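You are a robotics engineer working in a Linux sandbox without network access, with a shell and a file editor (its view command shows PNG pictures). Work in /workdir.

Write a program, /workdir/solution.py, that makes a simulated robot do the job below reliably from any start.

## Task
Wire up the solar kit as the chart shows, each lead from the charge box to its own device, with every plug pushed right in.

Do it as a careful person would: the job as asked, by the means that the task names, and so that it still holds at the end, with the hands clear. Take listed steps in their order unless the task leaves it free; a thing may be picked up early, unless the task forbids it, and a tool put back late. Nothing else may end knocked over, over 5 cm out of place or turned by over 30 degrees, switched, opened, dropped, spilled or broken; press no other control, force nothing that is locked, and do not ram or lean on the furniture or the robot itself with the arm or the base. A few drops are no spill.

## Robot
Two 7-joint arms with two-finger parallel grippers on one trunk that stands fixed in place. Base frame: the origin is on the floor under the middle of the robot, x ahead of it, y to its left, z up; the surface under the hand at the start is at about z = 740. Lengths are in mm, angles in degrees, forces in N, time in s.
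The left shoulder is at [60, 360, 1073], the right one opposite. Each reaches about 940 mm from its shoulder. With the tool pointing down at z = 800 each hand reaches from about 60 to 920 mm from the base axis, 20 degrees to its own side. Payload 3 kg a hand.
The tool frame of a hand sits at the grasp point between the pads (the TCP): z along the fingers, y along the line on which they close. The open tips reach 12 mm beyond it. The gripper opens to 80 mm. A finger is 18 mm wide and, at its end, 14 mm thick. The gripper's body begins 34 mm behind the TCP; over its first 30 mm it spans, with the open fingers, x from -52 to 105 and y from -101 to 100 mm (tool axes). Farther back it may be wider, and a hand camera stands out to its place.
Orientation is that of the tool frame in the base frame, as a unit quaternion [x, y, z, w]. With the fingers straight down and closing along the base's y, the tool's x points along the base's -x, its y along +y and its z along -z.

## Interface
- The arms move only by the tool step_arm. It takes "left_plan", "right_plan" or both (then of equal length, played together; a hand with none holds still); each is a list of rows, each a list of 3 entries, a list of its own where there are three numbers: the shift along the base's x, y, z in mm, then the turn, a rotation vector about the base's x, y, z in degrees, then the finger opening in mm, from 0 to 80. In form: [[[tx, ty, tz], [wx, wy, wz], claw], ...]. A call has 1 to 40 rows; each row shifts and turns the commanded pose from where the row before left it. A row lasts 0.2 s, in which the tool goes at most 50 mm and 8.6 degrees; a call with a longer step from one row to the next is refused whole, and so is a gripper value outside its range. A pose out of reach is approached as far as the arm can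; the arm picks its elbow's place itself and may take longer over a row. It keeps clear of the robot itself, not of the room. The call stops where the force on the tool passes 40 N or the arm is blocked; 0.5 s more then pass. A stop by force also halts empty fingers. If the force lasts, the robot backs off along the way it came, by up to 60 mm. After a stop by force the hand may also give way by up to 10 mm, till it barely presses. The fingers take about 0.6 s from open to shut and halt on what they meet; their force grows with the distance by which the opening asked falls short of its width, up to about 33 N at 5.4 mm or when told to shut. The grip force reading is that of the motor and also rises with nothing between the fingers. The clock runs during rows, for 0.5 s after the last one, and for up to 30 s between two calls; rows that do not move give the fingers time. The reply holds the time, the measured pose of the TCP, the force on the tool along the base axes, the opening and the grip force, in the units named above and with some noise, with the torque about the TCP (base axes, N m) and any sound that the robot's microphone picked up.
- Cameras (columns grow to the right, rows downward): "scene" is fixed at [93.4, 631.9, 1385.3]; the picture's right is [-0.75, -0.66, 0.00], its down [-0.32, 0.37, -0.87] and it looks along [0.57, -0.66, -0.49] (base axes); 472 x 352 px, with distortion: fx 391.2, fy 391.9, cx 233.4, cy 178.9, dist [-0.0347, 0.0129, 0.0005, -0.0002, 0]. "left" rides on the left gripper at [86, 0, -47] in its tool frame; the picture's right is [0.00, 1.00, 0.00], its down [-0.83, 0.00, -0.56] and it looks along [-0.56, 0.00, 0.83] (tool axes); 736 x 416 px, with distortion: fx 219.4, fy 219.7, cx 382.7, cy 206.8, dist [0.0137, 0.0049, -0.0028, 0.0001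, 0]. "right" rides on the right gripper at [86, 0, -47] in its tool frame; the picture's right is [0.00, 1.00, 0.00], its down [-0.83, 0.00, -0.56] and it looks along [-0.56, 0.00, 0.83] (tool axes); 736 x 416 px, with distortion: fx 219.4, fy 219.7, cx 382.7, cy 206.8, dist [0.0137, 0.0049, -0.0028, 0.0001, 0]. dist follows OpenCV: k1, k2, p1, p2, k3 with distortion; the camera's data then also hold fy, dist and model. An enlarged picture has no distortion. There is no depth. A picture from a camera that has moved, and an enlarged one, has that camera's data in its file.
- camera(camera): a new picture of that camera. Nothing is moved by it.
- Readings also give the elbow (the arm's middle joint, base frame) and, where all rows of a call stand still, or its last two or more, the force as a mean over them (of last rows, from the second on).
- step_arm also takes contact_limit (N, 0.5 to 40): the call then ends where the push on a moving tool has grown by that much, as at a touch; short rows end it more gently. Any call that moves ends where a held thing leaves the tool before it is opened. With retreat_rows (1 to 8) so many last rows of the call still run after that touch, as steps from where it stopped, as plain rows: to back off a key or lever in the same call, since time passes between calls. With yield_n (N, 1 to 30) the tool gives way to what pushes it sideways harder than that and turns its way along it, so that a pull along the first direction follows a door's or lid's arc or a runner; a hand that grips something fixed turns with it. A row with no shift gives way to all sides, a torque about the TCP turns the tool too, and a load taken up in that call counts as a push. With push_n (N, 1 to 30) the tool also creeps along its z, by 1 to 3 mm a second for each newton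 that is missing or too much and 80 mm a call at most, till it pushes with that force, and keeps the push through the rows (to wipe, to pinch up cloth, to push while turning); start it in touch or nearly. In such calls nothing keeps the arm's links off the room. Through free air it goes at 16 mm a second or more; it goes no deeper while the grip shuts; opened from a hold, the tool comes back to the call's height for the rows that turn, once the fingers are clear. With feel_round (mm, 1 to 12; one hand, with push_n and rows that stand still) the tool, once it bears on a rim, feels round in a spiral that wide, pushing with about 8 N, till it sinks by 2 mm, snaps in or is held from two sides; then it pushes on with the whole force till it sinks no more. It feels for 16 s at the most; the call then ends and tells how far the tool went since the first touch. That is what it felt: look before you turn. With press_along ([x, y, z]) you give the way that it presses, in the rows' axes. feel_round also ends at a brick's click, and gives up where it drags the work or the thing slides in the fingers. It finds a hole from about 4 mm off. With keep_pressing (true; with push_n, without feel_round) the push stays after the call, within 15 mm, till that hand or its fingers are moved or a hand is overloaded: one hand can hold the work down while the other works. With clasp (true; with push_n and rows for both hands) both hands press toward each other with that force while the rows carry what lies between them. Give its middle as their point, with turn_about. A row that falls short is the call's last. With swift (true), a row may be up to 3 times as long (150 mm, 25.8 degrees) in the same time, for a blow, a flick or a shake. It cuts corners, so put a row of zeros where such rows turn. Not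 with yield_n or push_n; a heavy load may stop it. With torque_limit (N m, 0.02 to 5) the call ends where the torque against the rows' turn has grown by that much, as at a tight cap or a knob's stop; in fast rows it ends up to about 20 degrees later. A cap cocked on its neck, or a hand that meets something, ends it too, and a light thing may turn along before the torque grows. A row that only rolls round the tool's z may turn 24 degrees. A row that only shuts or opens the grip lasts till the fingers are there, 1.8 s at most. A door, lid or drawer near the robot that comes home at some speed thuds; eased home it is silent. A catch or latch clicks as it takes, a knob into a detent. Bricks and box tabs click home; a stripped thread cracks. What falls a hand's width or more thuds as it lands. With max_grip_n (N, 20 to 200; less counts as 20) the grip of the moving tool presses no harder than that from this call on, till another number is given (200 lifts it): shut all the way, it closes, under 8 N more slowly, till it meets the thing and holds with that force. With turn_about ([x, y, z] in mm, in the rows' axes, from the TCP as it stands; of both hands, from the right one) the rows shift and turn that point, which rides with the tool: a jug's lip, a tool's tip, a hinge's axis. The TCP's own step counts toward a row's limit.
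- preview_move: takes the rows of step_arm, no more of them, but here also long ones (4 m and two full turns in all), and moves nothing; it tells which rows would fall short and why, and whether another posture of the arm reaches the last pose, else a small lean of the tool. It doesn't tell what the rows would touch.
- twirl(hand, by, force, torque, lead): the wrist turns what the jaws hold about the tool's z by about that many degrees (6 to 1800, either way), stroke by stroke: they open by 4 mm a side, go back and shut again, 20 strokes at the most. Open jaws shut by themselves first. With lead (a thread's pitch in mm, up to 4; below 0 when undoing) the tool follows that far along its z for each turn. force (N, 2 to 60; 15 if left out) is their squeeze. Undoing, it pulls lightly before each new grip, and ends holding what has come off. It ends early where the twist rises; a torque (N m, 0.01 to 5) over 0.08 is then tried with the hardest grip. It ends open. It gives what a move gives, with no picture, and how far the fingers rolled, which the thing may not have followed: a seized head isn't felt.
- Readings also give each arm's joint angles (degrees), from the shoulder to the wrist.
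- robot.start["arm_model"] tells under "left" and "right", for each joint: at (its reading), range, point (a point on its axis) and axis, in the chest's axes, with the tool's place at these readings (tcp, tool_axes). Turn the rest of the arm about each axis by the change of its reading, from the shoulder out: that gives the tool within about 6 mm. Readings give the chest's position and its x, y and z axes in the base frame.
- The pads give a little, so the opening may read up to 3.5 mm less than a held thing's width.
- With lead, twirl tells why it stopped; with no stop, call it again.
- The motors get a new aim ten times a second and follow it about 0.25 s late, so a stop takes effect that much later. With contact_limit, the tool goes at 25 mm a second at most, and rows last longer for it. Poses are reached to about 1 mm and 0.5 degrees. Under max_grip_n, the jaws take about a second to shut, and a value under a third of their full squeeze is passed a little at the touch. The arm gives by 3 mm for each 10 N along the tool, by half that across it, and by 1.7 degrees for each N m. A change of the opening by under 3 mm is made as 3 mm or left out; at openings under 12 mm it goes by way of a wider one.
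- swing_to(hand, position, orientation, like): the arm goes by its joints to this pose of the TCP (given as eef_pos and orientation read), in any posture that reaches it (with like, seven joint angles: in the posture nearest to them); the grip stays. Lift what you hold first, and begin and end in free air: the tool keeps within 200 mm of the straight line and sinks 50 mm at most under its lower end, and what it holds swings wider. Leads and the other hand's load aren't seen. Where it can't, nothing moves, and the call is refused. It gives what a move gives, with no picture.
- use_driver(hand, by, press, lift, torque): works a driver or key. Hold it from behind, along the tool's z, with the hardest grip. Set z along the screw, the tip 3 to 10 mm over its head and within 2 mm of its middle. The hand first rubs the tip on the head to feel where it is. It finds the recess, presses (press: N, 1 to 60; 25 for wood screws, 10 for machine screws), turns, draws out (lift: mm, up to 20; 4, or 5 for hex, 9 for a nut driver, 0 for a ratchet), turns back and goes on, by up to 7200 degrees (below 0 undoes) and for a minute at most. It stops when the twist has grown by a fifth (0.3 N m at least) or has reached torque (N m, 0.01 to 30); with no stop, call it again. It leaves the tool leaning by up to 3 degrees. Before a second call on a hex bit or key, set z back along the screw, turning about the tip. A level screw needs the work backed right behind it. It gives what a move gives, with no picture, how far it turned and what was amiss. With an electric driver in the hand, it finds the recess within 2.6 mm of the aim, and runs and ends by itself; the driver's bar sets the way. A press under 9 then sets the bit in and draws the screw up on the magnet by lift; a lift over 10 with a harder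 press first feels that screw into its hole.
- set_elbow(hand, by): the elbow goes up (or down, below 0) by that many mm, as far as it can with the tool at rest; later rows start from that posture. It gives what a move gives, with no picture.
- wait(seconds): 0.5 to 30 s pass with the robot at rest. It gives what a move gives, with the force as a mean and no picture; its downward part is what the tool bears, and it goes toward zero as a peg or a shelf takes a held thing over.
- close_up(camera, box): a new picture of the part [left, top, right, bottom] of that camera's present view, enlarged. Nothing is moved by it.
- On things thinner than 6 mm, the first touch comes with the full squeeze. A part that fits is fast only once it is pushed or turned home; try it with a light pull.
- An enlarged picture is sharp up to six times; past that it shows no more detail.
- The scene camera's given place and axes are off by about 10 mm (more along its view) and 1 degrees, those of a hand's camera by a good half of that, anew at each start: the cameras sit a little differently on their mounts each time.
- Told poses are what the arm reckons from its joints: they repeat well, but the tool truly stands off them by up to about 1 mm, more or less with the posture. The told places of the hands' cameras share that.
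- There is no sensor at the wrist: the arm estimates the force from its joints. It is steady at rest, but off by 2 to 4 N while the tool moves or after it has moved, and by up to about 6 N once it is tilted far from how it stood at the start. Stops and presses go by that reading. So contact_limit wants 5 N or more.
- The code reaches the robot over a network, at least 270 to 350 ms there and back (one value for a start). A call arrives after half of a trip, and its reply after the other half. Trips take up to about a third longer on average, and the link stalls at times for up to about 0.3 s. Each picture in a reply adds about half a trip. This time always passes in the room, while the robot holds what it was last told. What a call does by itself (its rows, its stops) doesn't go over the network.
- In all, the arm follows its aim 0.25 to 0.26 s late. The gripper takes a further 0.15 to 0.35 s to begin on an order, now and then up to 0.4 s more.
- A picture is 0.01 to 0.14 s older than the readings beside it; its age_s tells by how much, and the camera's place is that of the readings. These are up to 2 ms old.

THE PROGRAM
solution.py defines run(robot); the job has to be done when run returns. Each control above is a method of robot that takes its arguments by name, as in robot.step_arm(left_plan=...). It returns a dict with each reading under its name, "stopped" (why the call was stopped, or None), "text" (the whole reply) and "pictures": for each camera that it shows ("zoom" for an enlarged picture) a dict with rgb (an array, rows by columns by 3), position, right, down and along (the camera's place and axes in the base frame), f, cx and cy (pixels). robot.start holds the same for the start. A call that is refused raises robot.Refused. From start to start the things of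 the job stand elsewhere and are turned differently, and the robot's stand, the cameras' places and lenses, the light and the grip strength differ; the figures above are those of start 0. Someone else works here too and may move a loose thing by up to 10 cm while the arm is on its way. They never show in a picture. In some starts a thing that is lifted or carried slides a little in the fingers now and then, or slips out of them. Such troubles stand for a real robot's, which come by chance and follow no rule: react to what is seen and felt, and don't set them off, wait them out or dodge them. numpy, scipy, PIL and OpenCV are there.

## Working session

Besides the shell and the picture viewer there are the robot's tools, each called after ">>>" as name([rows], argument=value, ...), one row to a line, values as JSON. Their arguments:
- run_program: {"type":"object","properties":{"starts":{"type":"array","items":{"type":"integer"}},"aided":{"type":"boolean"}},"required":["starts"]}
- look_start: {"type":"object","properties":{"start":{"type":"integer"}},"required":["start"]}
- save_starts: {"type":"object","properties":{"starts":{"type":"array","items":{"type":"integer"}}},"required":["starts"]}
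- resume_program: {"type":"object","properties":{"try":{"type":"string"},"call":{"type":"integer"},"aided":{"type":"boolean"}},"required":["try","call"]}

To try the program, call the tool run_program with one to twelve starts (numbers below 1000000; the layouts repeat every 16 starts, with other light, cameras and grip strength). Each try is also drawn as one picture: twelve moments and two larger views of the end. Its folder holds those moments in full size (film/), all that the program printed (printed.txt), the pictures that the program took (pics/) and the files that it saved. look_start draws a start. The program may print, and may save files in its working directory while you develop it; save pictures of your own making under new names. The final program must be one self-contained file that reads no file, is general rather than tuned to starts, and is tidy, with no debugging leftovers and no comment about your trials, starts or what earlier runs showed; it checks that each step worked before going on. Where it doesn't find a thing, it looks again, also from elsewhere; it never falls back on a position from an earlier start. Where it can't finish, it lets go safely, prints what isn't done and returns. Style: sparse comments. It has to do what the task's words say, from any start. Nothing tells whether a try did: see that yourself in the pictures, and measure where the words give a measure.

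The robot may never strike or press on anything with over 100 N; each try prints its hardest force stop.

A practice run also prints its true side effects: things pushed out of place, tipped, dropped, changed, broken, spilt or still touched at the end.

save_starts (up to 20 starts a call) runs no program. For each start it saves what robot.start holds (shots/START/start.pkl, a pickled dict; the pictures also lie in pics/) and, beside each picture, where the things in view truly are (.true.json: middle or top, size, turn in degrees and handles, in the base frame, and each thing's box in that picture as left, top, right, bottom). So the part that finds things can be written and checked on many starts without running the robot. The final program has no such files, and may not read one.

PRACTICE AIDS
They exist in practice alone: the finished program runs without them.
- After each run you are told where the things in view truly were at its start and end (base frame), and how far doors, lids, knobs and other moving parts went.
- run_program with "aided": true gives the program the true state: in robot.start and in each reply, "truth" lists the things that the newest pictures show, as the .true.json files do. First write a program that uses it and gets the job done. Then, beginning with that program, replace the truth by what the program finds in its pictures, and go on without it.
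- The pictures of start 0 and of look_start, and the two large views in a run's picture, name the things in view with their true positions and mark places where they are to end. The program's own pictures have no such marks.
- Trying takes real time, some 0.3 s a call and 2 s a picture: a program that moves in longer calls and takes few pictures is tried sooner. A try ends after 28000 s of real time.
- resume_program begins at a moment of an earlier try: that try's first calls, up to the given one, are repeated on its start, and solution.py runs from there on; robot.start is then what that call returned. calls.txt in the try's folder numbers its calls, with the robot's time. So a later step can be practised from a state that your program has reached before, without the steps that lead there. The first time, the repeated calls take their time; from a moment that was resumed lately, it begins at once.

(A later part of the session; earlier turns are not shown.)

```bash
cd /workdir && cat src/c_sight.py src/d_plan.py
```

```text
# ---- the leads ----

TIP_LIKENESS, SHADOW_LIKENESS = {"white": 0.4}, {"black": 0.5}


def body_half(colour):
    return np.array([15.0, 9.0, 6.0] if colour in FLAT else [15.0, 7.0, 7.0])


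class Plug:
    """A plug in the kit's frame: x, y, z of its body's middle, then yaw, pitch and roll. Its own x is its tip's way."""

    def __init__(self, colour, pose):
        self.colour, self.pose, self.half = colour, np.array(pose, float), body_half(colour)
        self.at, self.yaw = self.pose[:3], wrap(self.pose[3])
        self.axes = Rotation.from_euler("ZYX", self.pose[3:], degrees=True).as_matrix()
        self.score, self.cord = 0.0, np.zeros((0, 3))
        trust = ramp(self.at[2] - self.half[2], 0.3, 1.0)
        self.raised, self.sag = trust * (self.at[2] - self.half[2]), trust * self.pose[4]

    def overlaps(self, other):
        ends = 16 * abs(self.axes[:, 0] @ other.axes[:, 0])
        return (abs((other.at - self.at) @ self.axes) < self.half + other.half + (ends, -2.5, -5)).all()

    def outline(self, eye, rays):
        """How much of each ray's pixel the body with its sleeve, and the metal tip, cover."""
        eye, rays = (eye - self.at) @ self.axes, rays @ self.axes
        j, k = [1, 2, 0], [2, 0, 1]
        a, b = rays[:, j], rays[:, k]
        length = np.hypot(a, b) + 1e-9
        a, b = a / length, b / length

        def cover(x, half, radius):
            o, h = eye - X * x, np.subtract(half, radius)
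            gaps = abs(o[j] * b - o[k] * a) - h[j] * abs(b) - h[k] * abs(a)
            return 0.5 - 0.5 * np.tanh((gaps.max(1) - radius) / 1.0)

        tip = (5, 6, 2.3) if self.colour in FLAT else (5, 2.7, 2.7)
        body, tip = np.maximum(cover(0, self.half, 2.2), cover(-19, (6, 3.7, 3.7), 3.0)), cover(20, tip, 1.5)
        return (body * (1 - tip), tip) if eye[0] > 15 else (body, tip * (1 - body))

    def points(self):
        body = np.mgrid[-1:1:7j, -1:1:3j, -1:1:3j].reshape(3, -1).T * self.half
        ends = [[x, y, z] for x in (-24, -20, 20, 24) for y in (-3.5, 3.5) for z in (-2, 3)]
        return self.at + np.vstack([body, ends]) @ self.axes.T


class Shot:
    """A view of the table in the kit's frame, with each pixel's likeness to the colours of the leads."""

    def __init__(self, view, kit):
        self.view, self.kit, self.eye = view, kit, kit.local(view.at)
        v, u = np.indices(view.rgb.shape[:2], np.float32)
        self.rays = np.dstack([u - view.middle[0], v - view.middle[1], u * 0 + view.f]) @ (view.axes.T @ kit.axes)
        x, y = (self.eye[i] + self.rays[..., i] * self.eye[2] / np.maximum(-self.rays[..., 2], 1e-3) for i in (0, 1))
        self.within_edges = (x > 4 - TABLE_DEPTH) & (abs(y) < TABLE_HALF_WIDTH - 4)
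        self.on_table = self.within_edges & (x < -17)
        level = np.log(cv2.GaussianBlur(view.rgb.astype(np.float32), (0, 0), 0.6) + 8)
        table = self.table_level(level)
        unshaded = cv2.blur(cv2.morphologyEx(table, cv2.MORPH_CLOSE, np.ones((21, 21))), (5, 5))
        self.masks = self.colours(*(level - cv2.resize(t, level.shape[1::-1]) for t in (table, unshaded)))

    def table_level(self, level):
        """The bare table's colour at each pixel, shadows included."""
        small, bare = level[2::4, 2::4], self.on_table[2::4, 2::4]
        table = np.median(small[bare], 0)
        for size, spread in ((15, 9.0), (9, 0.3)):
            off = small - table
            bare = bare & (np.ptp(off, axis=2) < 0.22) & (abs(off.mean(2)) < spread)
            nearest = ndimage.distance_transform_edt(~bare, return_distances=False, return_indices=True)
            table = cv2.medianBlur(((small[tuple(nearest)] - 2) * 70 + 0.5).astype(np.uint8), size) / 70 + 2
        return cv2.blur(table.astype(np.float32), (3, 3))

    def colours(self, off, off_unshaded):
        light, a, b = off.mean(2), off[..., 0] - off[..., 1], (off[..., 0] + off[..., 1]) / 2 - off[..., 2]
        hue, strength = np.degrees(np.arctan2(b, a)), np.hypot(a, b)
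        grey = ramp(strength, 0.3, 0.15)
        masks = {"white": ramp(light, 0.05, 0.45) * grey,
                 "black": ramp(off_unshaded.mean(2), -0.1, -0.65) * grey * self.on_table}
        for colour, (middle, width, full) in HUES.items():
            masks[colour] = ramp(strength, 0.15 * full, full) * ramp(abs(wrap(hue - middle)), width + 8, width)
        return {colour: mask * self.within_edges for colour, mask in masks.items()}

    def window(self, plug):
        corners = self.view.project(self.kit.base(around(plug.at, (32, 32, 10))))
        low, high = np.maximum(corners.min(0), 0).astype(int), np.maximum(corners.max(0), 0).astype(int)
        return np.s_[low[1]:high[1], low[0]:high[0]]

    def without(self, plugs, colour):
        mask = self.masks[colour].copy()
        for plug in plugs:
            window = self.window(plug)
            covered = np.max(plug.outline(self.eye, self.rays[window].reshape(-1, 3)), 0)
            mask[window] *= covered.reshape(mask[window].shape) < 0.02
        return mask


def fit_plug(plug, shots, known=()):
    """The pose near this one whose outline best matches the colour in all shots."""
    data = []
    for shot in shots:
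        window = shot.window(plug)
        rays = shot.rays[window].reshape(-1, 3)
        nearest = (plug.at - shot.eye) @ rays.T / (rays ** 2).sum(1)
        passing = (shot.eye + rays * nearest[:, None] - plug.at) @ plug.axes
        near = np.flatnonzero((abs(passing[:, 0]) < 28) & (np.hypot(passing[:, 1], passing[:, 2]) < 16))
        near = np.random.default_rng(0).permutation(near)[:900]
        masks = {colour: mask[window].ravel()[near] for colour, mask in shot.masks.items()}
        own = masks.pop(plug.colour)
        foreign = np.max([ramp(m, 0.75, 1.0) if colour == "black" else m for colour, m in masks.items()], 0)
        free = 1 - np.max([p.outline(shot.eye, rays[near])[0] for p in known] + [0 * own], 0)
        data.append((shot.eye, rays[near], own * free, 1 - foreign, free))

    def compare(trial):
        parts = []
        for eye, rays, own, clear, free in data:
            body, tip = trial.outline(eye, rays)
            parts.append([body * free, tip, own, clear])
        return np.hstack(parts)

    def misfit(pose):
        trial = Plug(plug.colour, pose)
        body, tip, own, weight = compare(trial)
        expected = body + TIP_LIKENESS.get(plug.colour, 0) * tip + SHADOW_LIKENESS.get(plug.colour, 0) * (1 - body - tip)
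        sunk = max(abs(trial.axes[2]) @ (trial.half - 2.2) + 2.2 - pose[2], 0)
        return np.r_[(pose - plug.pose) / (6, 6, 5, 30, 10, 5), 5 * sunk, (expected - own) * weight]

    fit = least_squares(misfit, plug.pose, method="lm", x_scale=(1, 1, 1, 4, 4, 6), ftol=2e-3, max_nfev=70)
    found = Plug(plug.colour, fit.x)
    body, tip, own, weight = compare(found)
    inside, outside = body * weight, (1 - body + (8 if plug.colour in FLAT else 0) * tip) * weight
    found.score = inside @ own / (inside.sum() + 20) - outside @ own / (outside.sum() + 20)
    return found


class Scene:
    """The loose plugs and the cords on the table, from shots taken from several places."""
    CELL = 2.0
    LOW, HIGH = np.arange(2.0, 18, 3), np.arange(21.0, 58, 4)

    def __init__(self, shots, middle, half, loose):
        self.shots, self.middle, self.half = shots, middle, half
        self.corner = middle - 1.35 * half
        self.shape = tuple(int(size / self.CELL) for size in np.minimum(middle + 1.35 * half, (-10, np.inf)) - self.corner)
        self.plugs, self.cords = [], {}
        for colour in PAINT:
            hull = self.hull([shot.masks[colour] for shot in shots], self.LOW)
            plugs = self.find_plugs(colour, hull, loose[colour])
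            likeness, height = self.cord_map(colour, plugs)
            for plug in plugs:
                plug.cord = self.follow_cord(plug, likeness, height)[0]
            self.plugs += plugs
            self.cords[colour] = self.ridge(likeness, height, 0.7 if colour == "black" else 0.35)

    def grid(self, kit, z):
        return kit.base([*self.corner, z]), kit.axes[:, 1] * self.CELL, kit.axes[:, 0] * self.CELL

    def hull(self, masks, heights):
        """How far all shots agree on the colour, for each place at each height."""
        return np.min([[shot.view.warp(mask, *self.grid(shot.kit, z), self.shape) for z in heights]
                       for shot, mask in zip(self.shots, masks)], 0)

    def find_plugs(self, colour, hull, count):
        yaws = np.arange(0, 180, 15.0)
        u, v = np.mgrid[-21:22:3, -12:13:3].reshape(2, -1)
        width = body_half(colour)[1]
        solid = (abs(u) < 15) & (abs(v) < width)
        empty = (abs(u) > 15) & (abs(v) > 4) | (abs(v) > width)
        weights = solid / solid.sum() - 0.7 * empty / empty.sum()
        offsets = np.stack([turn(Z, yaw)[:2, :2] @ [u, v] for yaw in yaws], 1) / self.CELL
        guesses = []
        for z, layer in zip(self.LOW[2::2], hull[2::2]):
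            thick = cv2.blur(layer, (5, 5))
            for cell in np.argwhere(thick > 0.45)[:1000 * count]:
                scores = ndimage.map_coordinates(layer, offsets + cell[:, None, None], order=1) @ weights
                guesses.append((scores.max() - z / 100, [*(self.corner + cell * self.CELL), z, yaws[scores.argmax()], 0, 0]))
        plugs, tried = [], []
        for _, pose in sorted(guesses, reverse=True):
            if len(plugs) == count or len(tried) > count + 1:
                break
            if not any((abs((pose[:3] - p.at) @ p.axes)[:2] < (20, 11)).all() for p in tried):
                tried.append(self.either_way(Plug(colour, pose), plugs, hull[:3].max(0)))
                if tried[-1].score > 0.42 and not any(plug.overlaps(tried[-1]) for plug in self.plugs + plugs):
                    plugs.append(tried[-1])
        return plugs

    def either_way(self, guess, known, likeness):
        """Fits the plug both ways round and keeps the way that has its cord behind it."""
        ahead = fit_plug(guess, self.shots, known)
        back = fit_plug(Plug(guess.colour, [*ahead.at, ahead.yaw + 180, 0, 0]), self.shots, known)
        merits = [plug.score + 0.2 * self.follow_cord(plug, likeness, likeness, 10)[1] for plug in (ahead, back)]
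        ahead.other = back.other = abs(merits[0] - merits[1])  #DBG
        return ahead if merits[0] > merits[1] else back

    def cord_map(self, colour, plugs):
        """Seen from above: how like this cord each place is, and at what height."""
        masks = [shot.without(plugs, colour) for shot in self.shots]
        low = self.hull(masks, self.LOW)
        lying = cv2.dilate(low[0], np.ones((3, 3)))
        for shot, mask in zip(self.shots, masks):
            onto_picture = shot.view.homography(*self.grid(shot.kit, self.LOW[0]))
            mask *= cv2.warpPerspective(lying, onto_picture, mask.shape[::-1]) < 0.35
        hull = np.vstack([low, self.hull(masks, self.HIGH)])
        level = np.argmax([cv2.GaussianBlur(layer ** 2, (0, 0), 1.5) for layer in hull], 0)
        return np.take_along_axis(hull, level[None], 0)[0], np.r_[self.LOW, self.HIGH][level]

    def ridge(self, likeness, height, least):
        found = (likeness > least) & (likeness > 0.8 * cv2.dilate(likeness, np.ones((3, 3))))
        found &= likeness - cv2.morphologyEx(likeness, cv2.MORPH_OPEN, np.ones((7, 7))) > 0.3
        points = np.c_[self.corner + np.argwhere(found) * self.CELL, np.where(height > 6, height, 2)[found]]
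        return points[(points[:, 0] < -18) & (points[:, 0] < -0.6 * points[:, 2])]

    def follow_cord(self, plug, likeness, height, steps=50):
        """Points 5 mm apart along the cord from the plug's sleeve on, and how plain it was to see."""
        point, yaw, path, total = (plug.at - plug.axes[:, 0] * 25)[:2], plug.yaw + 180, [], 0.0
        bends = np.arange(-36, 37, 4.0)
        while len(path) < steps:
            ways = np.stack([np.cos(np.radians(yaw + bends)), np.sin(np.radians(yaw + bends))])
            cells = ((point - self.corner)[:, None, None] + ways[..., None] * np.arange(3, 22, 2.0)) / self.CELL
            scores = ndimage.map_coordinates(likeness, cells, order=1).mean(1) - abs(bends) / 400
            best = scores.argmax()
            if scores[best] < 0.12 and len(path) > 3:
                break
            point, yaw, total = point + ways[:, best] * 5, yaw + bends[best], total + scores[best]
            path.append([*point, np.median(ndimage.map_coordinates(height, cells[:, best, :3], order=0))])
        return np.array(path), total / steps


# ---- ways to get at a plug ----

FINGER = 14.5
HAND_PARTS = [((0, 0, -72), (18, 101, 38)), ((-35, 0, -62), (17, 45, 17)), ((69, 0, -72), (19, 30, 25)),
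              ((77, 0, -82), (28, 30, 20)), ((0, 0, -190), (50, 50, 80))]
HAND_CORNERS = np.vstack([around(*part) for part in HAND_PARTS])


def tip_drop(tilt):
    """How far the fingers reach below the TCP."""
    return 12 * np.cos(np.radians(tilt)) + 9 * abs(np.sin(np.radians(tilt)))


def hand_reach(yaw, tilt):
    """How far the hand stands out from the TCP towards the devices."""
    return (HAND_CORNERS @ tool(yaw, tilt)[0]).max()


def hand_gaps(q):
    return np.min([(abs(q - centre) - half).max(-1) for centre, half in HAND_PARTS], 0)


def distances(points, others):
    return cKDTree(others).query(points)[0] if len(others) else np.full(np.shape(points)[:-1], np.inf)


@dataclass(eq=False)
class Socket:
    """The radio is the tallest thing in the row: the hand must lean back further and hold the plug shorter there."""
    colour: str
    owner: str
    at: np.ndarray
    filled: bool = False

    def __post_init__(self):
        self.tilt, self.set_back = (31.0, 11.0) if self.owner == "radio" else (28.0, 8.0)
        self.plug = Plug(self.colour, [*(self.at - X * 15.5), 0, 0, 0])

    def shows_empty(self, view, kit):
        return find_plate(view, kit.base(self.at), kit.yaw, self.colour in FLAT, pale=self.owner == "lamp") is not None

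    def bars(self, plug):
        """Whether a plug seated here would keep the hand from that loose one."""
        nearest = -hand_reach(plug.yaw, 28) - 4
        poses = [([min(plug.at[0], nearest), plug.at[1], 16], tool(plug.yaw, 28))]
        if plug.at[0] > nearest:
            poses.append((plug.at - heading(plug.yaw) * 10 + (16, 0, 15), tool(0, 30)))
        return any(hand_gaps((self.plug.points() - at) @ R).min() < 7 for at, R in poses)


@dataclass(eq=False)
class Move:
    """A way to get at a plug: where the hand goes down, in the kit's frame, and what it does from there."""
    kind: str
    plug: Plug
    at: np.ndarray
    yaw: float
    tilt: float
    opening: float
    cost: float
    widths: tuple = (0.0, 0.0)
    behind: float = 0.0
    twist: float = 0.0
    arm: Arm = None
    socket: Socket = None
    lane: np.ndarray = None

    def wall_gap(self):
        return -self.at[0] - hand_reach(self.yaw, self.tilt)


class Surroundings:
    """Everything on the table but one plug and the first stretch of its cord."""

    def __init__(self, scene, plug, sockets):
        self.scene, self.plug, self.sockets = scene, plug, sockets
        self.others = [p for p in scene.plugs if p is not plug]
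        seated = [socket.plug for socket in sockets if socket.filled]
        self.solid = np.vstack([p.points() for p in self.others + seated] + [np.zeros((0, 3))])
        own = np.vstack([plug.at - plug.axes[:, 0] * 25, plug.cord[:32]])
        self.cords = np.vstack([points[distances(points[:, :2], own[:, :2]) > 5] if colour == plug.colour else points
                                for colour, points in scene.cords.items()])
        for other in scene.plugs:
            q = (self.cords - other.at) @ other.axes
            glint = (abs(q - (21, 0, 0)) < (7, other.half[1] - 1, 7)).all(1)
            self.cords = self.cords[~glint & ~(abs(q + (0, 0, 4)) < other.half + (1, 0.5, 0)).all(1)]
        drawn_out = Plug(plug.colour, [-122, *plug.pose[1:]])
        self.open_ground = -158 if any(s.filled and s.bars(drawn_out) for s in sockets) else -122

    def hindrance(self, move):
        """A cost for all that the hand would meet or pinch on its way down."""
        R, cost = tool(move.yaw, move.tilt), 0.0
        for points, size, many, weights in ((self.solid, 1.5, 2, (14, 14)), (self.cords, 2.5, 10, (8, 0.6))):
            points = points[(abs(points - move.at) < 135).all(1)]
            q = (points - move.at - np.array([0, 8, 16, 30, 45])[:, None, None] * Z) @ R
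            flare = 0.6 * np.clip(-4 - q[..., 2], 0, 24)
            fingers = np.max([abs(q[..., 0]) - 9, abs(q[..., 1]) - move.opening / 2 - FINGER - flare, q[..., 2] - 12], 0)
            for gaps, weight in zip((fingers, hand_gaps(q)), weights):
                cost += weight * np.tanh(ramp(gaps.min(0), size, size - 3).sum() / many)
        return cost

    def crossed(self, start, end):
        """Whether a cord lies across this stretch of the plug's length."""
        q = (self.cords - self.plug.at) @ self.plug.axes
        return np.sum((q[:, 0] > start) & (q[:, 0] < end) & (abs(q[:, 1]) < 14) & (q[:, 2] > 3)) > 4

    def in_lane(self):
        """The plugs that lie where this one has to be drawn out, and whether cords lie there."""
        x, y, _ = self.plug.at - heading(self.plug.yaw) * 8
        cords = (abs(self.cords[:, 1] - y) < 25) & (self.cords[:, 0] > self.open_ground - 26) & (self.cords[:, 0] < x - 8)
        return [p for p in self.others if abs(p.at[1] - y) < 48 and self.open_ground - 26 < p.at[0] < x], cords.sum() > 10

    def takes(self, socket):
        """The grip that plugs in: by the rear of the body, with the hand leaning back from the socket."""
        plug, width = self.plug, 2 * self.plug.half[1]
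        tilt = min(socket.tilt - plug.sag, 34)
        at = plug.at - heading(plug.yaw) * socket.set_back
        at[2] = tip_drop(tilt) + 1.2 + max(plug.raised + socket.set_back * np.sin(np.radians(plug.sag)), 0)
        askew = 6 * (ramp(plug.sag, -6, -14) + ramp(plug.sag, 18, 28) + ramp(plug.raised, 7, 14))
        for slack, cost in ((9, 0.0), (5, 0.6)):
            yield Move("plug in", plug, at, plug.yaw, tilt, width + slack, cost + askew,
                       (width - 2.5, width + 1), socket.set_back, socket=socket)

    def holds(self):
        """Grips that will do to lay the plug elsewhere: by its body, sleeve or tip, or by its cord."""
        plug, width = self.plug, 2 * self.plug.half[1]
        spots = []
        for along, size, cost in ((0, width, 0.0), (-8, width, 0.1), (8, width, 0.3), (-27.5, 9, 0.8), (27.5, 12, 2.0)):
            point = plug.at + plug.axes[:, 0] * along
            for floor, high in ((max(point[2] - 5, 2.6), 0.0), (max(point[2] - 3, 5.5), 0.5)):
                spots += [(point, plug.yaw, floor, size + slack, -along, cost + high + tight)
                          for slack, tight in ((10, 0.0), (5, 0.7))]
        for i in range(1, min(len(plug.cord) - 1, 20), 2):
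            way = plug.cord[i - 1] - plug.cord[i + 1]
            floor = max(plug.cord[i, 2] - 8, 1.0)
            spots.append((plug.cord[i], np.degrees(np.arctan2(way[1], way[0])), floor, 14, 30 + 5 * i, 2.5 + 0.25 * i))
        for point, yaw, floor, opening, behind, cost in spots:
            for tilt, twist in ((0, 0), (0, 180)) + ((20, 0), (20, 180), (20, 20), (20, -20)) * int(point[0] > -115):
                at = np.array([*point[:2], floor + tip_drop(tilt)]) - heading(yaw + twist) * tilt / 8
                skewed = twist % 180 != 0
                yield Move("lay aside", plug, at, yaw + twist, tilt, opening + 7 * skewed,
                           cost + tilt / 40 + 0.3 * (twist == 180) + skewed, (0.8, width + 5), behind, twist)

    def rakes(self):
        """Shut fingers go down behind a plug that lies too near the devices for a grip, and draw it out."""
        plug, points = self.plug, self.plug.points()
        for along, cost in ((-8, 0.0), (0, 0.3), (-16, 0.3), (10, 1.0)):
            point = plug.at + plug.axes[:, 0] * along
            far_side = points[abs(points[:, 1] - point[1]) < FINGER + 2, 0].max()
            for tilt in (18, 30, 35):
                heel = np.array([9, 0, 12]) @ tool(0, tilt)[0]
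                wanted = far_side - heel + 6 * np.tan(np.radians(tilt)) + 2.5
                at = np.array([min(wanted, -hand_reach(0, tilt) - 3), point[1], max(point[2] + 0.5, 6.5) + tip_drop(tilt)])
                short = wanted - at[0]
                yield Move("draw out", plug, at, 0.0, tilt, 0.0, 1.0 + cost + tilt / 60 + 0.03 * short ** 2)

    def resting_places(self, move, next_arm):
        """Poses (x, y, yaw) on open ground from which the next arm can take the plug, the best first."""
        plug = self.plug
        low = np.maximum(self.scene.middle - 0.9 * self.scene.half, (55 - TABLE_DEPTH, 65 - TABLE_HALF_WIDTH))
        high = np.minimum(self.scene.middle + 0.9 * self.scene.half, (-145, TABLE_HALF_WIDTH - 65))
        x, y, yaw = np.mgrid[high[0]:low[0]:-12, low[1]:high[1]:12, -120:121:15].reshape(3, -1)
        places, ways = np.c_[x, y], np.c_[np.cos(np.radians(yaw)), np.sin(np.radians(yaw))]
        fast = [s.at for s in self.sockets if s.filled and s.colour == plug.colour]
        cost = sum(weight * ramp(distances(places + ways * along, points[:, :2]), clear, 5) ** 1.5
                   for along, points, clear, weight in ((-4, self.solid, 46, 30), (-4, self.cords, 38, 10),
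                                                        (-55, self.solid, 28, 4), (-105, self.solid, 45, 4),
                                                        (-35, self.cords[self.cords[:, 2] > 25], 110, 8)))
        cord = plug.cord[:40]
        anchor = cord[-1, :2] + (cord[-1, :2] - cord[-4, :2]) / 3 * (40 - len(cord))
        pull = places - ways * 80 - anchor
        stretch = np.linalg.norm(pull, axis=1) - 145
        before, after = (np.degrees(np.arctan2(way[..., 1], way[..., 0])) for way in (plug.at[:2] - anchor, pull))
        bend = plug.yaw + wrap(before - plug.yaw) + wrap(after - before) - yaw
        cost += 3 * ramp(stretch, 0, -120) + 3 * ramp(stretch, 60, 260) + (bend / 110) ** 2
        trail = anchor + pull * np.linspace(0, 1, 12)[:, None, None]
        for other in self.others:
            cost += 1.5 * ramp(np.linalg.norm(trail - other.at[:2], axis=2).min(0), 45, 15)
        for end in fast:
            cost += 20 * ramp(np.linalg.norm(places - ways * 80 - end[:2], axis=1), 380, 480)
        way_there = np.linalg.norm(places - plug.at[:2], axis=1)
        cost += way_there / 150 + 3 * ramp(way_there + abs(wrap(yaw - plug.yaw)), 50, 20)
        hands, arm = places - ways * move.behind, move.arm
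        cost += 10 * ramp(x - 80 * ways[:, 0], 40 - TABLE_DEPTH, -TABLE_DEPTH)
        cost += arm.strain(np.c_[hands, 0 * x], yaw + move.twist, move.tilt)
        cost += 20 * (abs(arm.unwound(yaw + move.twist) - arm.unwound(move.yaw) - yaw + plug.yaw) > 180)
        cost += next_arm.strain(np.c_[places, 0 * x], yaw + 0.3 * bend + 12 * next_arm.side)
        return np.c_[x, y, yaw][np.argsort(cost)]
```

```bash
cd /workdir && cat src/e_hands.py
```

```text
# ---- the handling ----

TURNING_LINE = -145.0
TOUCH = 8.0
HOIST_HEIGHT = 615.0


def route(arm, at, yaw, tilt, height):
    """Poses that lead to the given height before a place. All turning is done well away from the devices."""
    here, tilt = arm.place, min(tilt, 18)
    start = np.array([min(here[0], TURNING_LINE), here[1], here[2]])
    end = np.array([min(at[0], TURNING_LINE), at[1], height])
    return [(arm.kit.base(start), arm.axes), arm.halfway(start, end, yaw, tilt), arm.pose(end, yaw, tilt)]


def way_to(move):
    arm = move.arm
    stand_off = X * max(15 - move.wall_gap(), 0)
    poses = [arm.pose(move.at + lift, move.yaw, move.tilt) for lift in (Z * 62 - stand_off, Z * 24 - stand_off, Z * 18, 0)]
    return route(arm, move.at, move.yaw, move.tilt, 115) + poses


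def reach(arm, *poses, **options):
    if arm.go(*poses, **options) or not arm.is_at(*poses[-1]):
        raise Trouble(f"the {arm.name} hand was held up on its way")


def go_down(move, may_stop_short):
    arm, poses = move.arm, way_to(move)
    arm.opening = float(move.opening)
    reach(arm, *poses[:3], settle=1)
    reach(arm, *poses[3:5], step=22, spin=4, settle=2)
    arm.go(*poses[5:], step=3.5, contact_limit=TOUCH)
    if np.linalg.norm(arm.at - poses[-1][0]) > may_stop_short:
        raise Trouble("something lies under the fingers")


def check_grip(move):
    if not move.widths[0] <= move.arm.read("grip_width") <= move.widths[1]:
        raise Trouble(f"the {move.plug.colour} plug is not in the fingers as it should be")


def topple(move, side):
    """Tips a flat plug that stands on its edge over with one finger."""
    arm, at = move.arm, move.at + Z * (tip_drop(move.tilt) + 11 - move.at[2])
    arm.grip(44)
    arm.go(*(arm.pose(at + heading(move.yaw + 90) * side * aside, move.yaw, move.tilt) for aside in (0, 38, 30)),
           contact_limit=TOUCH)


def pick_up(move, near, height):
    """Grips the plug, slides it out from under any cord and lifts it. Returns its tip in the tool's frame."""
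    arm, plug = move.arm, move.plug
    go_down(move, 3.0 if move.socket else 5.5)
    width = arm.grip(0)
    if not move.widths[0] <= width <= move.widths[1]:
        arm.grip(move.opening)
        if move.socket and plug.colour in FLAT and abs(width - 11.2) < 1.2:
            topple(move, np.random.choice((-1, 1)))
        raise Trouble(f"the fingers did not get the {plug.colour} plug as they should")
    tip = plug.at + heading(plug.yaw) * 25
    tip[2] = plug.half[2] + plug.raised - 25 * np.sin(np.radians(plug.sag))
    tip = (tip - (arm.place + move.at) / 2) @ tool(move.yaw, move.tilt) * (1, 0, 1)
    stations = [arm.place + Z * 3]
    if near.crossed(-min(move.behind, 30), 27):
        stations.append(stations[0] - heading(plug.yaw) * 45 + Z * 3)
    elif move.behind < 0 and near.crossed(-20, -move.behind):
        stations.append(stations[0] + heading(plug.yaw) * 45 + Z * 3)
    stations.append(np.append((stations[-1] - heading(plug.yaw) * 15 * bool(move.socket))[:2], height))
    for station in stations:
        station[0] = min(station[0], max(stations[0][0], TURNING_LINE))
    reach(arm, *(arm.pose(p, move.yaw, move.tilt) for p in stations), step=14)
    check_grip(move)
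    return tip


def carry(move, at, yaw, height, guarded):
    """Once other leads are fast a cord can snag, so the hand then goes slowly and stops at a pull."""
    options = {"contact_limit": TOUCH + 2} if guarded else {}
    reach(move.arm, *route(move.arm, at, yaw, move.tilt, height), step=18, spin=6, **options)
    check_grip(move)


def carrying_height(move):
    return 62 + 0.6 * max(move.behind - 30, 0)


def way_down(move, place):
    """The plug comes in nose first, so that its cord trails straight and does not turn it back."""
    way, floor = heading(place[2]), tip_drop(move.tilt) + 2.6
    at = np.array([*place[:2], floor if move.behind > 45 else max(move.at[2] + min(5.5 - move.plug.raised, 1.8), floor)])
    at -= way * move.behind
    return [[*(at - way * 65)[:2], carrying_height(move)], at - way * 20 + Z * 18, at + Z * 10, at]


def lay_down(move, places, guarded):
    arm = move.arm
    for place in places[:400:40]:
        stations, yaw = way_down(move, place), place[2] + move.twist
        poses = [arm.pose(p, yaw, move.tilt) for p in stations]
        if arm.reaches(*route(arm, stations[0], yaw, move.tilt, stations[0][2]), *poses):
            dbg('place', place)  #DBG
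            carry(move, stations[0], yaw, stations[0][2], guarded)
            arm.go(*poses[1:], contact_limit=TOUCH)
            arm.grip(arm.read("grip_width") + 9)
            return
    raise Trouble("no place to lay the plug down")


def way_to_lane(move):
    """Stations (x, y, z, yaw, tilt) that hoist a lead clear of the table and pay it out along a lane, free plug first."""
    arm = move.arm
    start, end = move.lane if move.twist == 180 else move.lane[::-1]
    yaw = 0.87 * np.degrees(np.arctan2(end[1] - start[1], end[0] - start[0]))
    above = [min(move.at[0], TURNING_LINE), move.at[1], HOIST_HEIGHT]
    apex = arm.kit.local(arm.within_reach(*arm.pose(above, 0, 0))[0])
    first, last = arm.unwound(move.yaw), arm.unwound(yaw + move.twist)
    return np.array([[*above[:2], carrying_height(move), first, move.tilt], [*apex, first, 0], [*start, HOIST_HEIGHT, last, 0]]
                    + [[*at, last, move.tilt] for at in way_down(move, [*end, yaw])])


def eased(arm, start, end, rows):
    """Poses from one station to the next that gather and lose speed gently, so that a hanging lead does not swing."""
    shares = (1 - np.cos(np.linspace(0, np.pi, rows + 1)[1:, None])) / 2
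    return [arm.within_reach(*arm.pose(station[:3], *station[3:])) for station in start + (end - start) * shares]


def can_be_made(move):
    poses = way_to(move)
    if move.kind == "lay out":
        stations = way_to_lane(move)
        poses += [pose for start, end in zip(stations, stations[1:]) for pose in eased(move.arm, start, end, 2)]
    return move.arm.reaches(*poses)


def lay_out(move):
    arm, stations = move.arm, way_to_lane(move)
    reach(arm, arm.pose(stations[0, :3], *stations[0, 3:]), step=14)
    for start, end, rows in zip(stations, stations[1:], (30, 30, 38)):
        reach(arm, *eased(arm, start, end, rows))
        check_grip(move)
    arm.go(*(arm.pose(station[:3], *station[3:]) for station in stations[4:]), contact_limit=TOUCH)
    arm.grip(arm.read("grip_width") + 9)


def draw_out(move, near):
    arm = move.arm
    go_down(move, 9.0)
    goal = np.array([min(near.open_ground + 14, move.at[0] - 40), move.at[1], move.at[2] - tip_drop(move.tilt) + tip_drop(15)])
    reach(arm, arm.pose(move.at - X * 12, 0, move.tilt), arm.pose(goal, 0, 15), step=5, contact_limit=TOUCH + 4)
    arm.go(arm.pose(goal + (6, 0, 12), 0, 15), step=14)


def push_home(arm, rim, tip):
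    """Pushes until the plug snaps in. One that binds is rocked about its tip, with its tail at several heights."""
    def depth():
        return arm.kit.local(arm.at + arm.axes @ tip)[0] - rim

    ahead = arm.kit.axes[:, 0].tolist()
    if "snap" not in arm.heard:
        arm.play(arm.still(7), push_n=24, press_along=ahead)
    rocking = [[(sign * shift).tolist(), (sign * twist).tolist(), 0.0] for shift, twist in ((-0.5 * Z, -Y), (0.4 * Y, Z))
               for sign in (1, 0.5, -0.5, -1, -1, -0.5, 0.5, 1)]
    for lean in np.diff((0, 0, 4, 8, 12) if depth() < 4.5 else (0, 0, -4, 3, 7)):
        if "snap" in arm.heard or depth() < 1.5:
            break
        leaning = [[[0.0] * 3, [0.0, -float(np.sign(lean)), 0.0], 0.0]] * abs(lean)
        arm.play(arm.still(3) + leaning + rocking, push_n=29, press_along=ahead, turn_about=(arm.axes @ tip).tolist())
        dbg('NOTE lean%d' % lean); dbg_tip(_D['move'])  #DBG
    return "snap" in arm.heard


def plug_in(move, tip):
    arm, socket = move.arm, move.socket
    tilt = max(move.tilt + move.plug.sag, socket.tilt - 2) + (socket.colour in FLAT)
    at_rim = socket.at - tool(0, tilt) @ tip

    def pose(ahead, up=0):
        return arm.pose(at_rim + (ahead, 0, up), 0, tilt)

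    reach(arm, pose(-45, 24), pose(-18), step=18, spin=4, settle=2)
    dbg_held(move)  #DBG
    for spiral in (0, 4, 8):
        check_grip(move)
        if not arm.go(pose(-4), step=4, contact_limit=TOUCH, settle=1):
            arm.go(pose(9 if spiral == 0 else -1.5), step=1.5, contact_limit=6)
        dbg('depth', arm.place[0] - at_rim[0]); dbg_tip(move)  #DBG
        if spiral:
            arm.play(arm.still(10), push_n=22, press_along=arm.kit.axes[:, 0].tolist(), feel_round=spiral)
            dbg_tip(move)  #DBG
        if push_home(arm, socket.at[0], tip):
            socket.filled = True
            arm.grip(move.widths[1] + 7)
            dbg('seated', spiral, arm.place - at_rim); dbg_tip(move)  #DBG
            return
        dbg('not seated', arm.place - at_rim); dbg_tip(move)  #DBG
        arm.go((arm.kit.base(arm.place - X * 20), arm.axes), step=3, settle=1)
    reach(arm, pose(-45, 24), step=10)
```

```bash
cd /workdir && cat src/f_job.py src/m1.py src/z_dbg.py src/x7.py; cat sub.py
```

```text
# ---- the job ----

MIDDLE = (-185, 0)
SEARCH = [MIDDLE, (-370, 0)] + [(x, y * side) for x, y in ((-185, 300), (-370, 280), (-185, 540), (-370, 540)) for side in (1, -1)]
LANES = np.array([[(-420, 60), (-340, 635)], [(-335, 60), (-265, 635)], [(-250, 60), (-190, 635)]], float)


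def survey_middle(place):
    return np.clip(place[:2], (-385, -540), (MIDDLE[0], 540)).astype(float)


def well_seen(scene, place):
    return (abs(survey_middle(place) - scene.middle) < 0.75 * scene.half).all()


class Job:
    def __init__(self, robot):
        self.robot = robot
        readings = dict(robot.start)
        self.arms = [Arm(robot, name, readings) for name in ("left", "right")]
        self.working, self.moves_left = None, MOST_MOVES
        self.sockets, self.tried, self.laid_out = [], [], []
        self.last_seen = {colour: [] for colour in CHART}
        self.detours = dict.fromkeys(CHART, 0)

    def use(self, arm):
        if self.working and (self.working is not arm or arm.contorted):
            self.working.rest()
        self.working = arm

    def clear_hand(self):
        """Sets down whatever is still held, opens, and lifts the hand away from the table and the devices."""
        arm = self.working
        if arm is None or arm.kit is None:
            return
        if arm.opening == 0 and arm.read("grip_width") > 0.8:
            x, y, z = arm.place
            low = arm.kit.local(arm.within_reach(arm.kit.base([min(x, -110), y, tip_drop(arm.tilt) + 4]), arm.axes)[0])
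            arm.go((arm.kit.base([*low[:2], z]), arm.axes), step=5, contact_limit=TOUCH + 4)
            arm.go((arm.kit.base([*arm.place[:2], low[2]]), arm.axes), step=5, contact_limit=TOUCH)
            arm.grip(arm.read("grip_width") + 10)
        if arm.place[2] < 150:
            x, y, z = arm.kit.local(arm.at - arm.axes[:, 2] * 20 * (arm.axes[0, 2] > 0))
            stations = [x, y, z], [x - 3, y, max(z + 15, 75)], [min(x, TURNING_LINE), y, 170]
            arm.go(*((arm.kit.base(p), arm.axes) for p in stations), step=24)

    def first_sight_of_box(self):
        ahead = np.array([750.0, 0.0, 790.0])
        for arm in self.arms:
            middle = find_box(View(arm.lens, arm.mount_error), ahead, 0, (100, 200, 40))
            if middle is not None:
                return middle
        for y in (0, 200, -200):
            arm = self.arms[y < 0]
            self.arms[y >= 0].rest()
            arm.go(([480, y, 1020], tool(0, 5)))
            middle = find_box(arm.look(around(ahead + Y * y, (120, 320, 60))), ahead + Y * y, 0, (140, 200, 40))
            if middle is not None:
                return middle
        raise Trouble("the charge box was not found")

    def measure_kit(self):
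        middle = self.first_sight_of_box()
        self.working, devices = self.arms[0], {}
        for arm in self.arms[::-1]:
            self.use(arm)
            arm.kit = calibrate(arm, middle)
            arm.raise_elbow()
            devices.update(find_devices(arm, arm.kit, 220))
        for arm in self.arms:
            if len(devices) < len(CHART):
                self.use(arm)
                devices = {**find_devices(arm, arm.kit, 270), **devices}
        for colour, y in BOX_SOCKETS.items():
            if colour in devices:
                self.sockets += [Socket(colour, "charge box", np.array([0, y, SOCKET_HEIGHT])),
                                 Socket(colour, CHART[colour], devices[colour])]

    def empty(self, colour=None):
        return [s for s in self.sockets if not s.filled and colour in (None, s.colour)]

    def arm_for(self, colour):
        """The arm on the side of this lead's device."""
        return self.arms[int([s for s in self.sockets if s.colour == colour][-1].at[1] < 0)]

    def view_from(self, eye, points):
        """A view from this place of the camera, with the fingers just out of the way of the points."""
        arm = self.working
        arm.opening = 80.0
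        camera = arm.mount_at + arm.mount_axes @ arm.mount_error[:3]
        tilt = np.degrees(np.arctan2(points[:, 0].max() - eye[0], eye[2] - 30) - np.arctan2(camera[0] - 9, 12 - camera[2]))
        R = tool(arm.kit.yaw, tilt)
        goal, R = arm.within_reach(arm.kit.base(eye) - R @ camera, R)
        arm.go(arm.halfway(arm.place, arm.kit.local(goal), 0, tilt), (goal, R), step=48, spin=8.4)
        arm.raise_elbow()
        return arm.look(arm.kit.base(points))

    def survey(self, place):
        """The scene round a place. Away from the devices the hand can come lower and see a smaller part better."""
        middle = survey_middle(place)
        scale, side = np.interp(middle[0], (-275, MIDDLE[0]), (0.7, 1.0)), self.working.side
        half = np.array([185, 280]) * scale
        eyes = [*middle, 0] + scale * np.array([(5, 120 * side, 340), (-95, -140 * side, 330), (-215, 40 * side, 320)])
        shots = [Shot(self.view_from(eye, around([*middle, 10], [*half, 10])), self.working.kit) for eye in eyes]
        scene = Scene(shots, middle, half, {colour: len(self.empty(colour)) for colour in CHART})
        for colour, places in self.last_seen.items():
            found = [plug.at[:2] for plug in scene.plugs if plug.colour == colour]
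            places[:] = found + [p for p in places if not well_seen(scene, p) and distances(p, found) > 80]
        dbg_scene(self, scene)  #DBG
        return scene

    def check_sockets(self):
        """Looks along the row for sockets that have lost their plug."""
        lost = []
        for arm, on_box in product(sorted(self.arms, key=lambda a: a is not self.working), (True, False)):
            row = [s for s in self.sockets if s.at[1] * arm.side > 0 and (s.owner == "charge box") == on_box]
            if any(s.filled for s in row):
                self.use(arm)
                middle = np.mean([s.at for s in row], 0)
                view = self.view_from((-130, middle[1], 260), around(middle - X * 25, (45, 150, 10)))
                dbg_save('final', ([_pack(view)], arm.kit.__dict__, _D['truth'], [(s.colour, s.owner, s.at, s.filled) for s in self.sockets]))  #DBG
                lost += [s for s in row if s.filled and s.shows_empty(view, arm.kit)]
        for socket in lost:
            dbg('NOTE LOST', socket.colour, socket.owner)  #DBG
            socket.filled = False
            self.last_seen[socket.colour].insert(0, socket.at[:2])

    def priced(self, near, moves, arms, extra):
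        """The cheapest of these moves for these arms, with what hinders them added to their cost."""
        priced = []
        for move in sorted(moves, key=lambda m: m.cost):
            if move.wall_gap() < 2.5 or sum(m.cost < move.cost + extra for m in priced) > 3:
                continue
            cost = move.cost + extra + near.hindrance(move)
            cost += 2.5 * sum(kind == move.kind and np.linalg.norm(at - move.at) < 10 for kind, at in self.tried)
            for arm in arms:
                strain = arm.strain(move.at, move.yaw, move.tilt) + (arm.strain(move.socket.at - X * 25, 0) if move.socket else 0)
                priced.append(replace(move, arm=arm, cost=cost + strain + 0.5 * (arm is not self.working)))
        return priced

    def ways_to_lay_out(self, near):
        """The leads that lie farthest from the devices go first, each to the outermost lane that is free."""
        arm = self.arm_for(near.plug.colour)
        lane = LANES[sum(self.arm_for(colour) is arm for colour in self.laid_out) % len(LANES)] * (1, arm.side)
        holds = [replace(move, kind="lay out", lane=lane) for move in near.holds() if -10 <= move.behind <= 30]
        return self.priced(near, holds, [arm], 0)

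    def ways_to_plug_in(self, near):
        socket = min(self.empty(near.plug.colour), key=lambda s: abs(s.at[1] - 0.7 * near.plug.at[1]))
        return self.priced(near, near.takes(socket), self.arms, 0)

    def options(self, scene, colours, ways):
        """All moves, the best first. A plug is only moved aside to make it or its neighbour easier to take."""
        options, wanted = [], [plug for plug in scene.plugs if plug.colour in colours and well_seen(scene, plug.at)]
        for plug in scene.plugs:
            if not any(np.linalg.norm(plug.at - p.at) < 60 for p in wanted):
                continue
            near = Surroundings(scene, plug, self.sockets)
            detour = (3.5 if plug in wanted else 8.0) + 2 * self.detours[plug.colour]
            moves = self.priced(near, near.holds(), self.arms, detour) + (ways(near) if plug in wanted else [])
            if plug.at[0] > near.open_ground + 8:
                plugs, cords = near.in_lane()
                moves += self.priced(near, near.rakes(), self.arms, detour - 2 + 6 * len(plugs) + 2 * cords)
            later = 4 * ramp(plug.at[0], -320, -120) + 3 * ramp(plug.score, 0.56, 0.44)
            options += [(replace(move, cost=move.cost + later), near) for move in moves]
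        return sorted(options, key=lambda option: option[0].cost)

    def choose(self, options):
        for move, near in options[:10]:
            if move.cost < 30:
                self.use(move.arm)
                self.tried.append((move.kind, move.at))
                dbg('MOVE', move.kind, move.plug.colour, move.arm.name, move.at, 'yaw %.0f tilt %.0f open %.0f behind %.0f cost %.1f' % (move.yaw, move.tilt, move.opening, move.behind, move.cost), move.socket.owner if move.socket else '')  #DBG
                if can_be_made(move):
                    return move, near
        return None

    def carry_out(self, move, near):
        colour, guarded = move.plug.colour, any(s.filled for s in self.sockets)
        if move.kind == "draw out":
            draw_out(move, near)
            return
        tip = pick_up(move, near, 120 if move.socket else carrying_height(move))
        if move.kind == "lay out":
            lay_out(move)
            self.laid_out.append(colour)
            self.last_seen[colour] = list(move.lane)
            return
        if move.socket:
            carry(move, move.socket.at, 0, 110, guarded)
            plug_in(move, tip)
            if move.socket.filled:
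                return
        lay_down(move, near.resting_places(move, self.arm_for(colour)), guarded)

    def make(self, move, near):
        colour, move.arm.heard = move.plug.colour, ""
        self.moves_left -= 1
        self.detours[colour] = self.detours[colour] + 1 if move.kind in ("lay aside", "draw out") else 0
        self.last_seen[colour] = [p for p in self.last_seen[colour] if np.linalg.norm(p - move.plug.at[:2]) > 1]
        try:
            self.carry_out(move, near)
        except (Trouble, self.robot.Refused) as trouble:
            print(f"could not {move.kind} the {colour} lead this time: {trouble}")
            dbg('TROUBLE', trouble)  #DBG
        if not (move.socket and move.socket.filled):
            self.last_seen[colour].append(move.arm.place[:2])
        self.clear_hand()
        if "pop" in move.arm.heard:
            self.check_sockets()

    def advance(self, colours, ways, first=()):
        """Looks for these leads, first where they were last seen, and makes the best move. Tells whether there was one."""
        scenes = []
        while self.moves_left > 0:
            known = sorted((p for colour in colours for p in self.last_seen[colour]), key=lambda p: -abs(p[1]))
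            place = next((p for p in [*first, *known, *SEARCH] if not any(well_seen(s, p) for s in scenes)), None)
            if place is None:
                break
            if abs(place[1]) > 150:
                self.use(self.arms[int(place[1] < 0)])
            else:
                self.use(self.arm_for(colours[0]) if len(colours) == 1 else self.working)
            scenes.append(self.survey(place))
            choice = self.choose(self.options(scenes[-1], colours, ways))
            if choice:
                self.make(*choice)
                return True
        return False

    def lay_out_leads(self):
        """Clears the ground before the sockets, so that no wired lead will come to lie on a loose one."""
        while waiting := [colour for colour in CHART if self.empty(colour) and colour not in self.laid_out]:
            if not self.advance(waiting, self.ways_to_lay_out, [MIDDLE]):
                return

    def wire_up(self):
        """The leads that lie nearest to the devices go first."""
        order = [colour for colour in CHART if colour not in self.laid_out] + self.laid_out[::-1]
        while waiting := [colour for colour in order if self.empty(colour)]:
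            if not self.advance(waiting[:1], self.ways_to_plug_in):
                order.remove(waiting[0])

    def withdraw(self):
        self.clear_hand()
        if self.working:
            self.working.rest()
def run(robot):
    job = Job(robot)
    try:
        job.measure_kit()
        job.lay_out_leads()
        for _ in range(3):
            job.wire_up()
            job.check_sockets()
            if not job.empty():
                break
    except (Trouble, robot.Refused) as trouble:
        print(f"stopped: {trouble}")
    try:
        job.withdraw()
    except (Trouble, robot.Refused) as trouble:
        print(f"the hands may not be clear: {trouble}")
    undone = [f"{colour} lead to the {owner}" for colour in CHART for owner in ("charge box", CHART[colour])
              if not any(s.filled and (s.colour, s.owner) == (colour, owner) for s in job.sockets)]
    print("not done: " + ", ".join(undone) if undone else "all six leads are plugged in")
    print(MOST_MOVES - job.moves_left, 'moves')  #DBG
import pickle as _pk, time as _tm, re as _re
np.set_printoptions(precision=1, suppress=True, linewidth=200)
cv2.setNumThreads(1)
_D = {'t': 0, 'n': 0, 'truth': None, 'calls': 0}
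def dbg(*a):
    with open('dbg.txt', 'a') as f:
        print('%.0f' % _D['t'], *[round(x, 2) if isinstance(x, float) else x for x in a], file=f)
def dbg_move(arm, reply):
    _D['t'] = reply['t']
    if 'truth' in reply: _D['truth'] = reply['truth']
    R = arm.axes
    extra = ' '.join(l for l in reply['text'].split('\n') if not l.startswith(('t:', 'left_', 'right_', 'chest', 'left joints', 'right joints', 'stops so far')))
    extra = _re.sub(r'; the commanded pose.*', '', extra).replace('the force on the tool changed by as much as was asked', 'TOUCH')
    dbg('  mv', arm.name[0], arm.at if arm.kit is None else arm.place, 'y%.0f t%.1f' % (np.degrees(np.arctan2(-R[0, 1], R[1, 1])), np.degrees(np.arcsin(-R[2, 0]))), 'w', float(arm.read('grip_width')), 'F', arm.read('ft_force').round().astype(int), 'q', arm.read('joint angles').round().astype(int), extra)
def dbg_pic(name, rgb):
    _D['n'] += 1
    cv2.imwrite('d%03d_%s.jpg' % (_D['n'], name), np.clip(rgb, 0, 255).astype(np.uint8)[..., ::-1], [1, 92])
def dbg_save(name, obj):
    _D['n'] += 1
    _pk.dump(obj, open('d%03d_%s.pkl' % (_D['n'], name), 'wb'))
def _pack(v):
    return {**v.__dict__, 'rgb': cv2.imencode('.jpg', v.rgb[..., ::-1], [1, 97, cv2.IMWRITE_JPEG_SAMPLING_FACTOR, cv2.IMWRITE_JPEG_SAMPLING_FACTOR_444])[1].tobytes()}
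def dbg_scene(job, scene):
    y = (scene.middle, scene.half)
    loose = {c: len(job.empty(c)) for c in PAINT}
    dbg_save('survey', ([_pack(s.view) for s in scene.shots], job.working.kit.__dict__, _D['truth'], y, loose, [(s.colour, s.owner, s.at, s.filled) for s in job.sockets], job.tried, job.working.name))
    dbg('SCENE', _D['n'], 'at', '%d,%d' % tuple(scene.middle), 'found %d of %d' % (len(scene.plugs), sum(loose.values())), 'cpu %.0f' % _tm.process_time(), ' '.join('%s(%.0f %.0f %.0f|%.0f)%s' % (p.colour[:3], *p.at, p.yaw, '' if p.score > .55 and p.other > .08 else '?%.2f/%.2f' % (p.score, p.other)) for p in scene.plugs))
def dbg_held(move):
    a = move.arm; _D['move'] = move
    v = a.look(around(a.at - Z * 8, (22, 22, 22)))
    dbg_save('held', ([_pack(v)], a.kit.__dict__, _D['truth'], a.at, a.axes, move.plug.colour, move.behind, move.tilt, move.socket.at))
def dbg_tip(move):
    T = [t for t in _D['truth'] or [] if t['name'] == move.plug.colour + ' plug']
    if T:
        t = min(T, key=lambda t: np.linalg.norm(t['centre'] - move.arm.at))
        dbg('    true plug-socket', move.arm.kit.local(t['centre']) - move.socket.at, 'in hand', t['centre'] - move.arm.at, 'yaw', wrap(t['yaw'] + 90), 'tilt', t['tilt'])
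def dbg_true(what, arm, colour):
    dbg('    TRUE', what, ' '.join('(%.0f %.0f %.0f|%.0f t%.0f)' % (*arm.kit.local(t['centre']), wrap(t['yaw'] + 90), t['tilt']) for t in _D['truth'] or [] if t['name'] == colour + ' plug'))
def dbg_cam(arm, name):
    r = arm.robot.camera(camera='scene'); _D['truth'] = r.get('truth')
    dbg_pic(name, r['pictures']['scene']['rgb'])
def run(robot):
    job = resumed(robot)
    arm = job.working
    for place, hows in (((-215, -540), ('up', 'up-', 'press')), ((-250, -80), ('press', 'press-', 'up'))):
        for how in hows:
            scene = job.survey(place)
            plug = max((p for p in scene.plugs if p.colour == 'black'), key=lambda p: p.score)
            dbg_true('before', arm, 'black')
            move = Move('lay aside', plug, np.array([*plug.at[:2], 16.]), plug.yaw, 0, 30, 0, arm=arm)
            go_down(move, 5)
            w = arm.grip(0)
            print(how, 'width', w)
            side = heading(move.yaw + 90) * (-1 if how[-1] == '-' else 1)
            at = arm.place * (1, 1, 0) + Z * 12
            arm.grip(44)
            if w > 14:
                job.clear_hand()
                break
            P = lambda a, z: arm.pose(at + side * a + Z * z, move.yaw, 0)
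            if how[:2] == 'up':
                for a, z in ((15, 13), (20, 17), (26, 19.5), (36, 18.5)):
                    arm.go(P(a, z), contact_limit=TOUCH)
                    dbg_pic(how, arm.look(around(arm.at - Z * 20, (35, 35, 20))).rgb)
            else:
                arm.go(P(0, 23), P(24.5, 23), P(24.5, 19), contact_limit=TOUCH)
                dbg_pic(how, arm.look(around(arm.at - Z * 20, (35, 35, 20))).rgb)
                arm.play(arm.still(4) + [[(arm.kit.axes @ side * 2.5).tolist(), [0, 0, 0], 44]] * 8, push_n=6)
                dbg_pic(how, arm.look(around(arm.at - Z * 20, (35, 35, 20))).rgb)
            job.clear_hand()
def sub(f,a,b):
    f={'A':'a_core','B':'b_kit','C':'c_sight','D':'d_plan','E':'e_hands','F':'f_job','Z':'z_dbg'}.get(f,f); f=f'/workdir/src/{f}.py'
    s=open(f).read(); assert a in s,(f,a); open(f,'w').write(s.replace(a,b))
```

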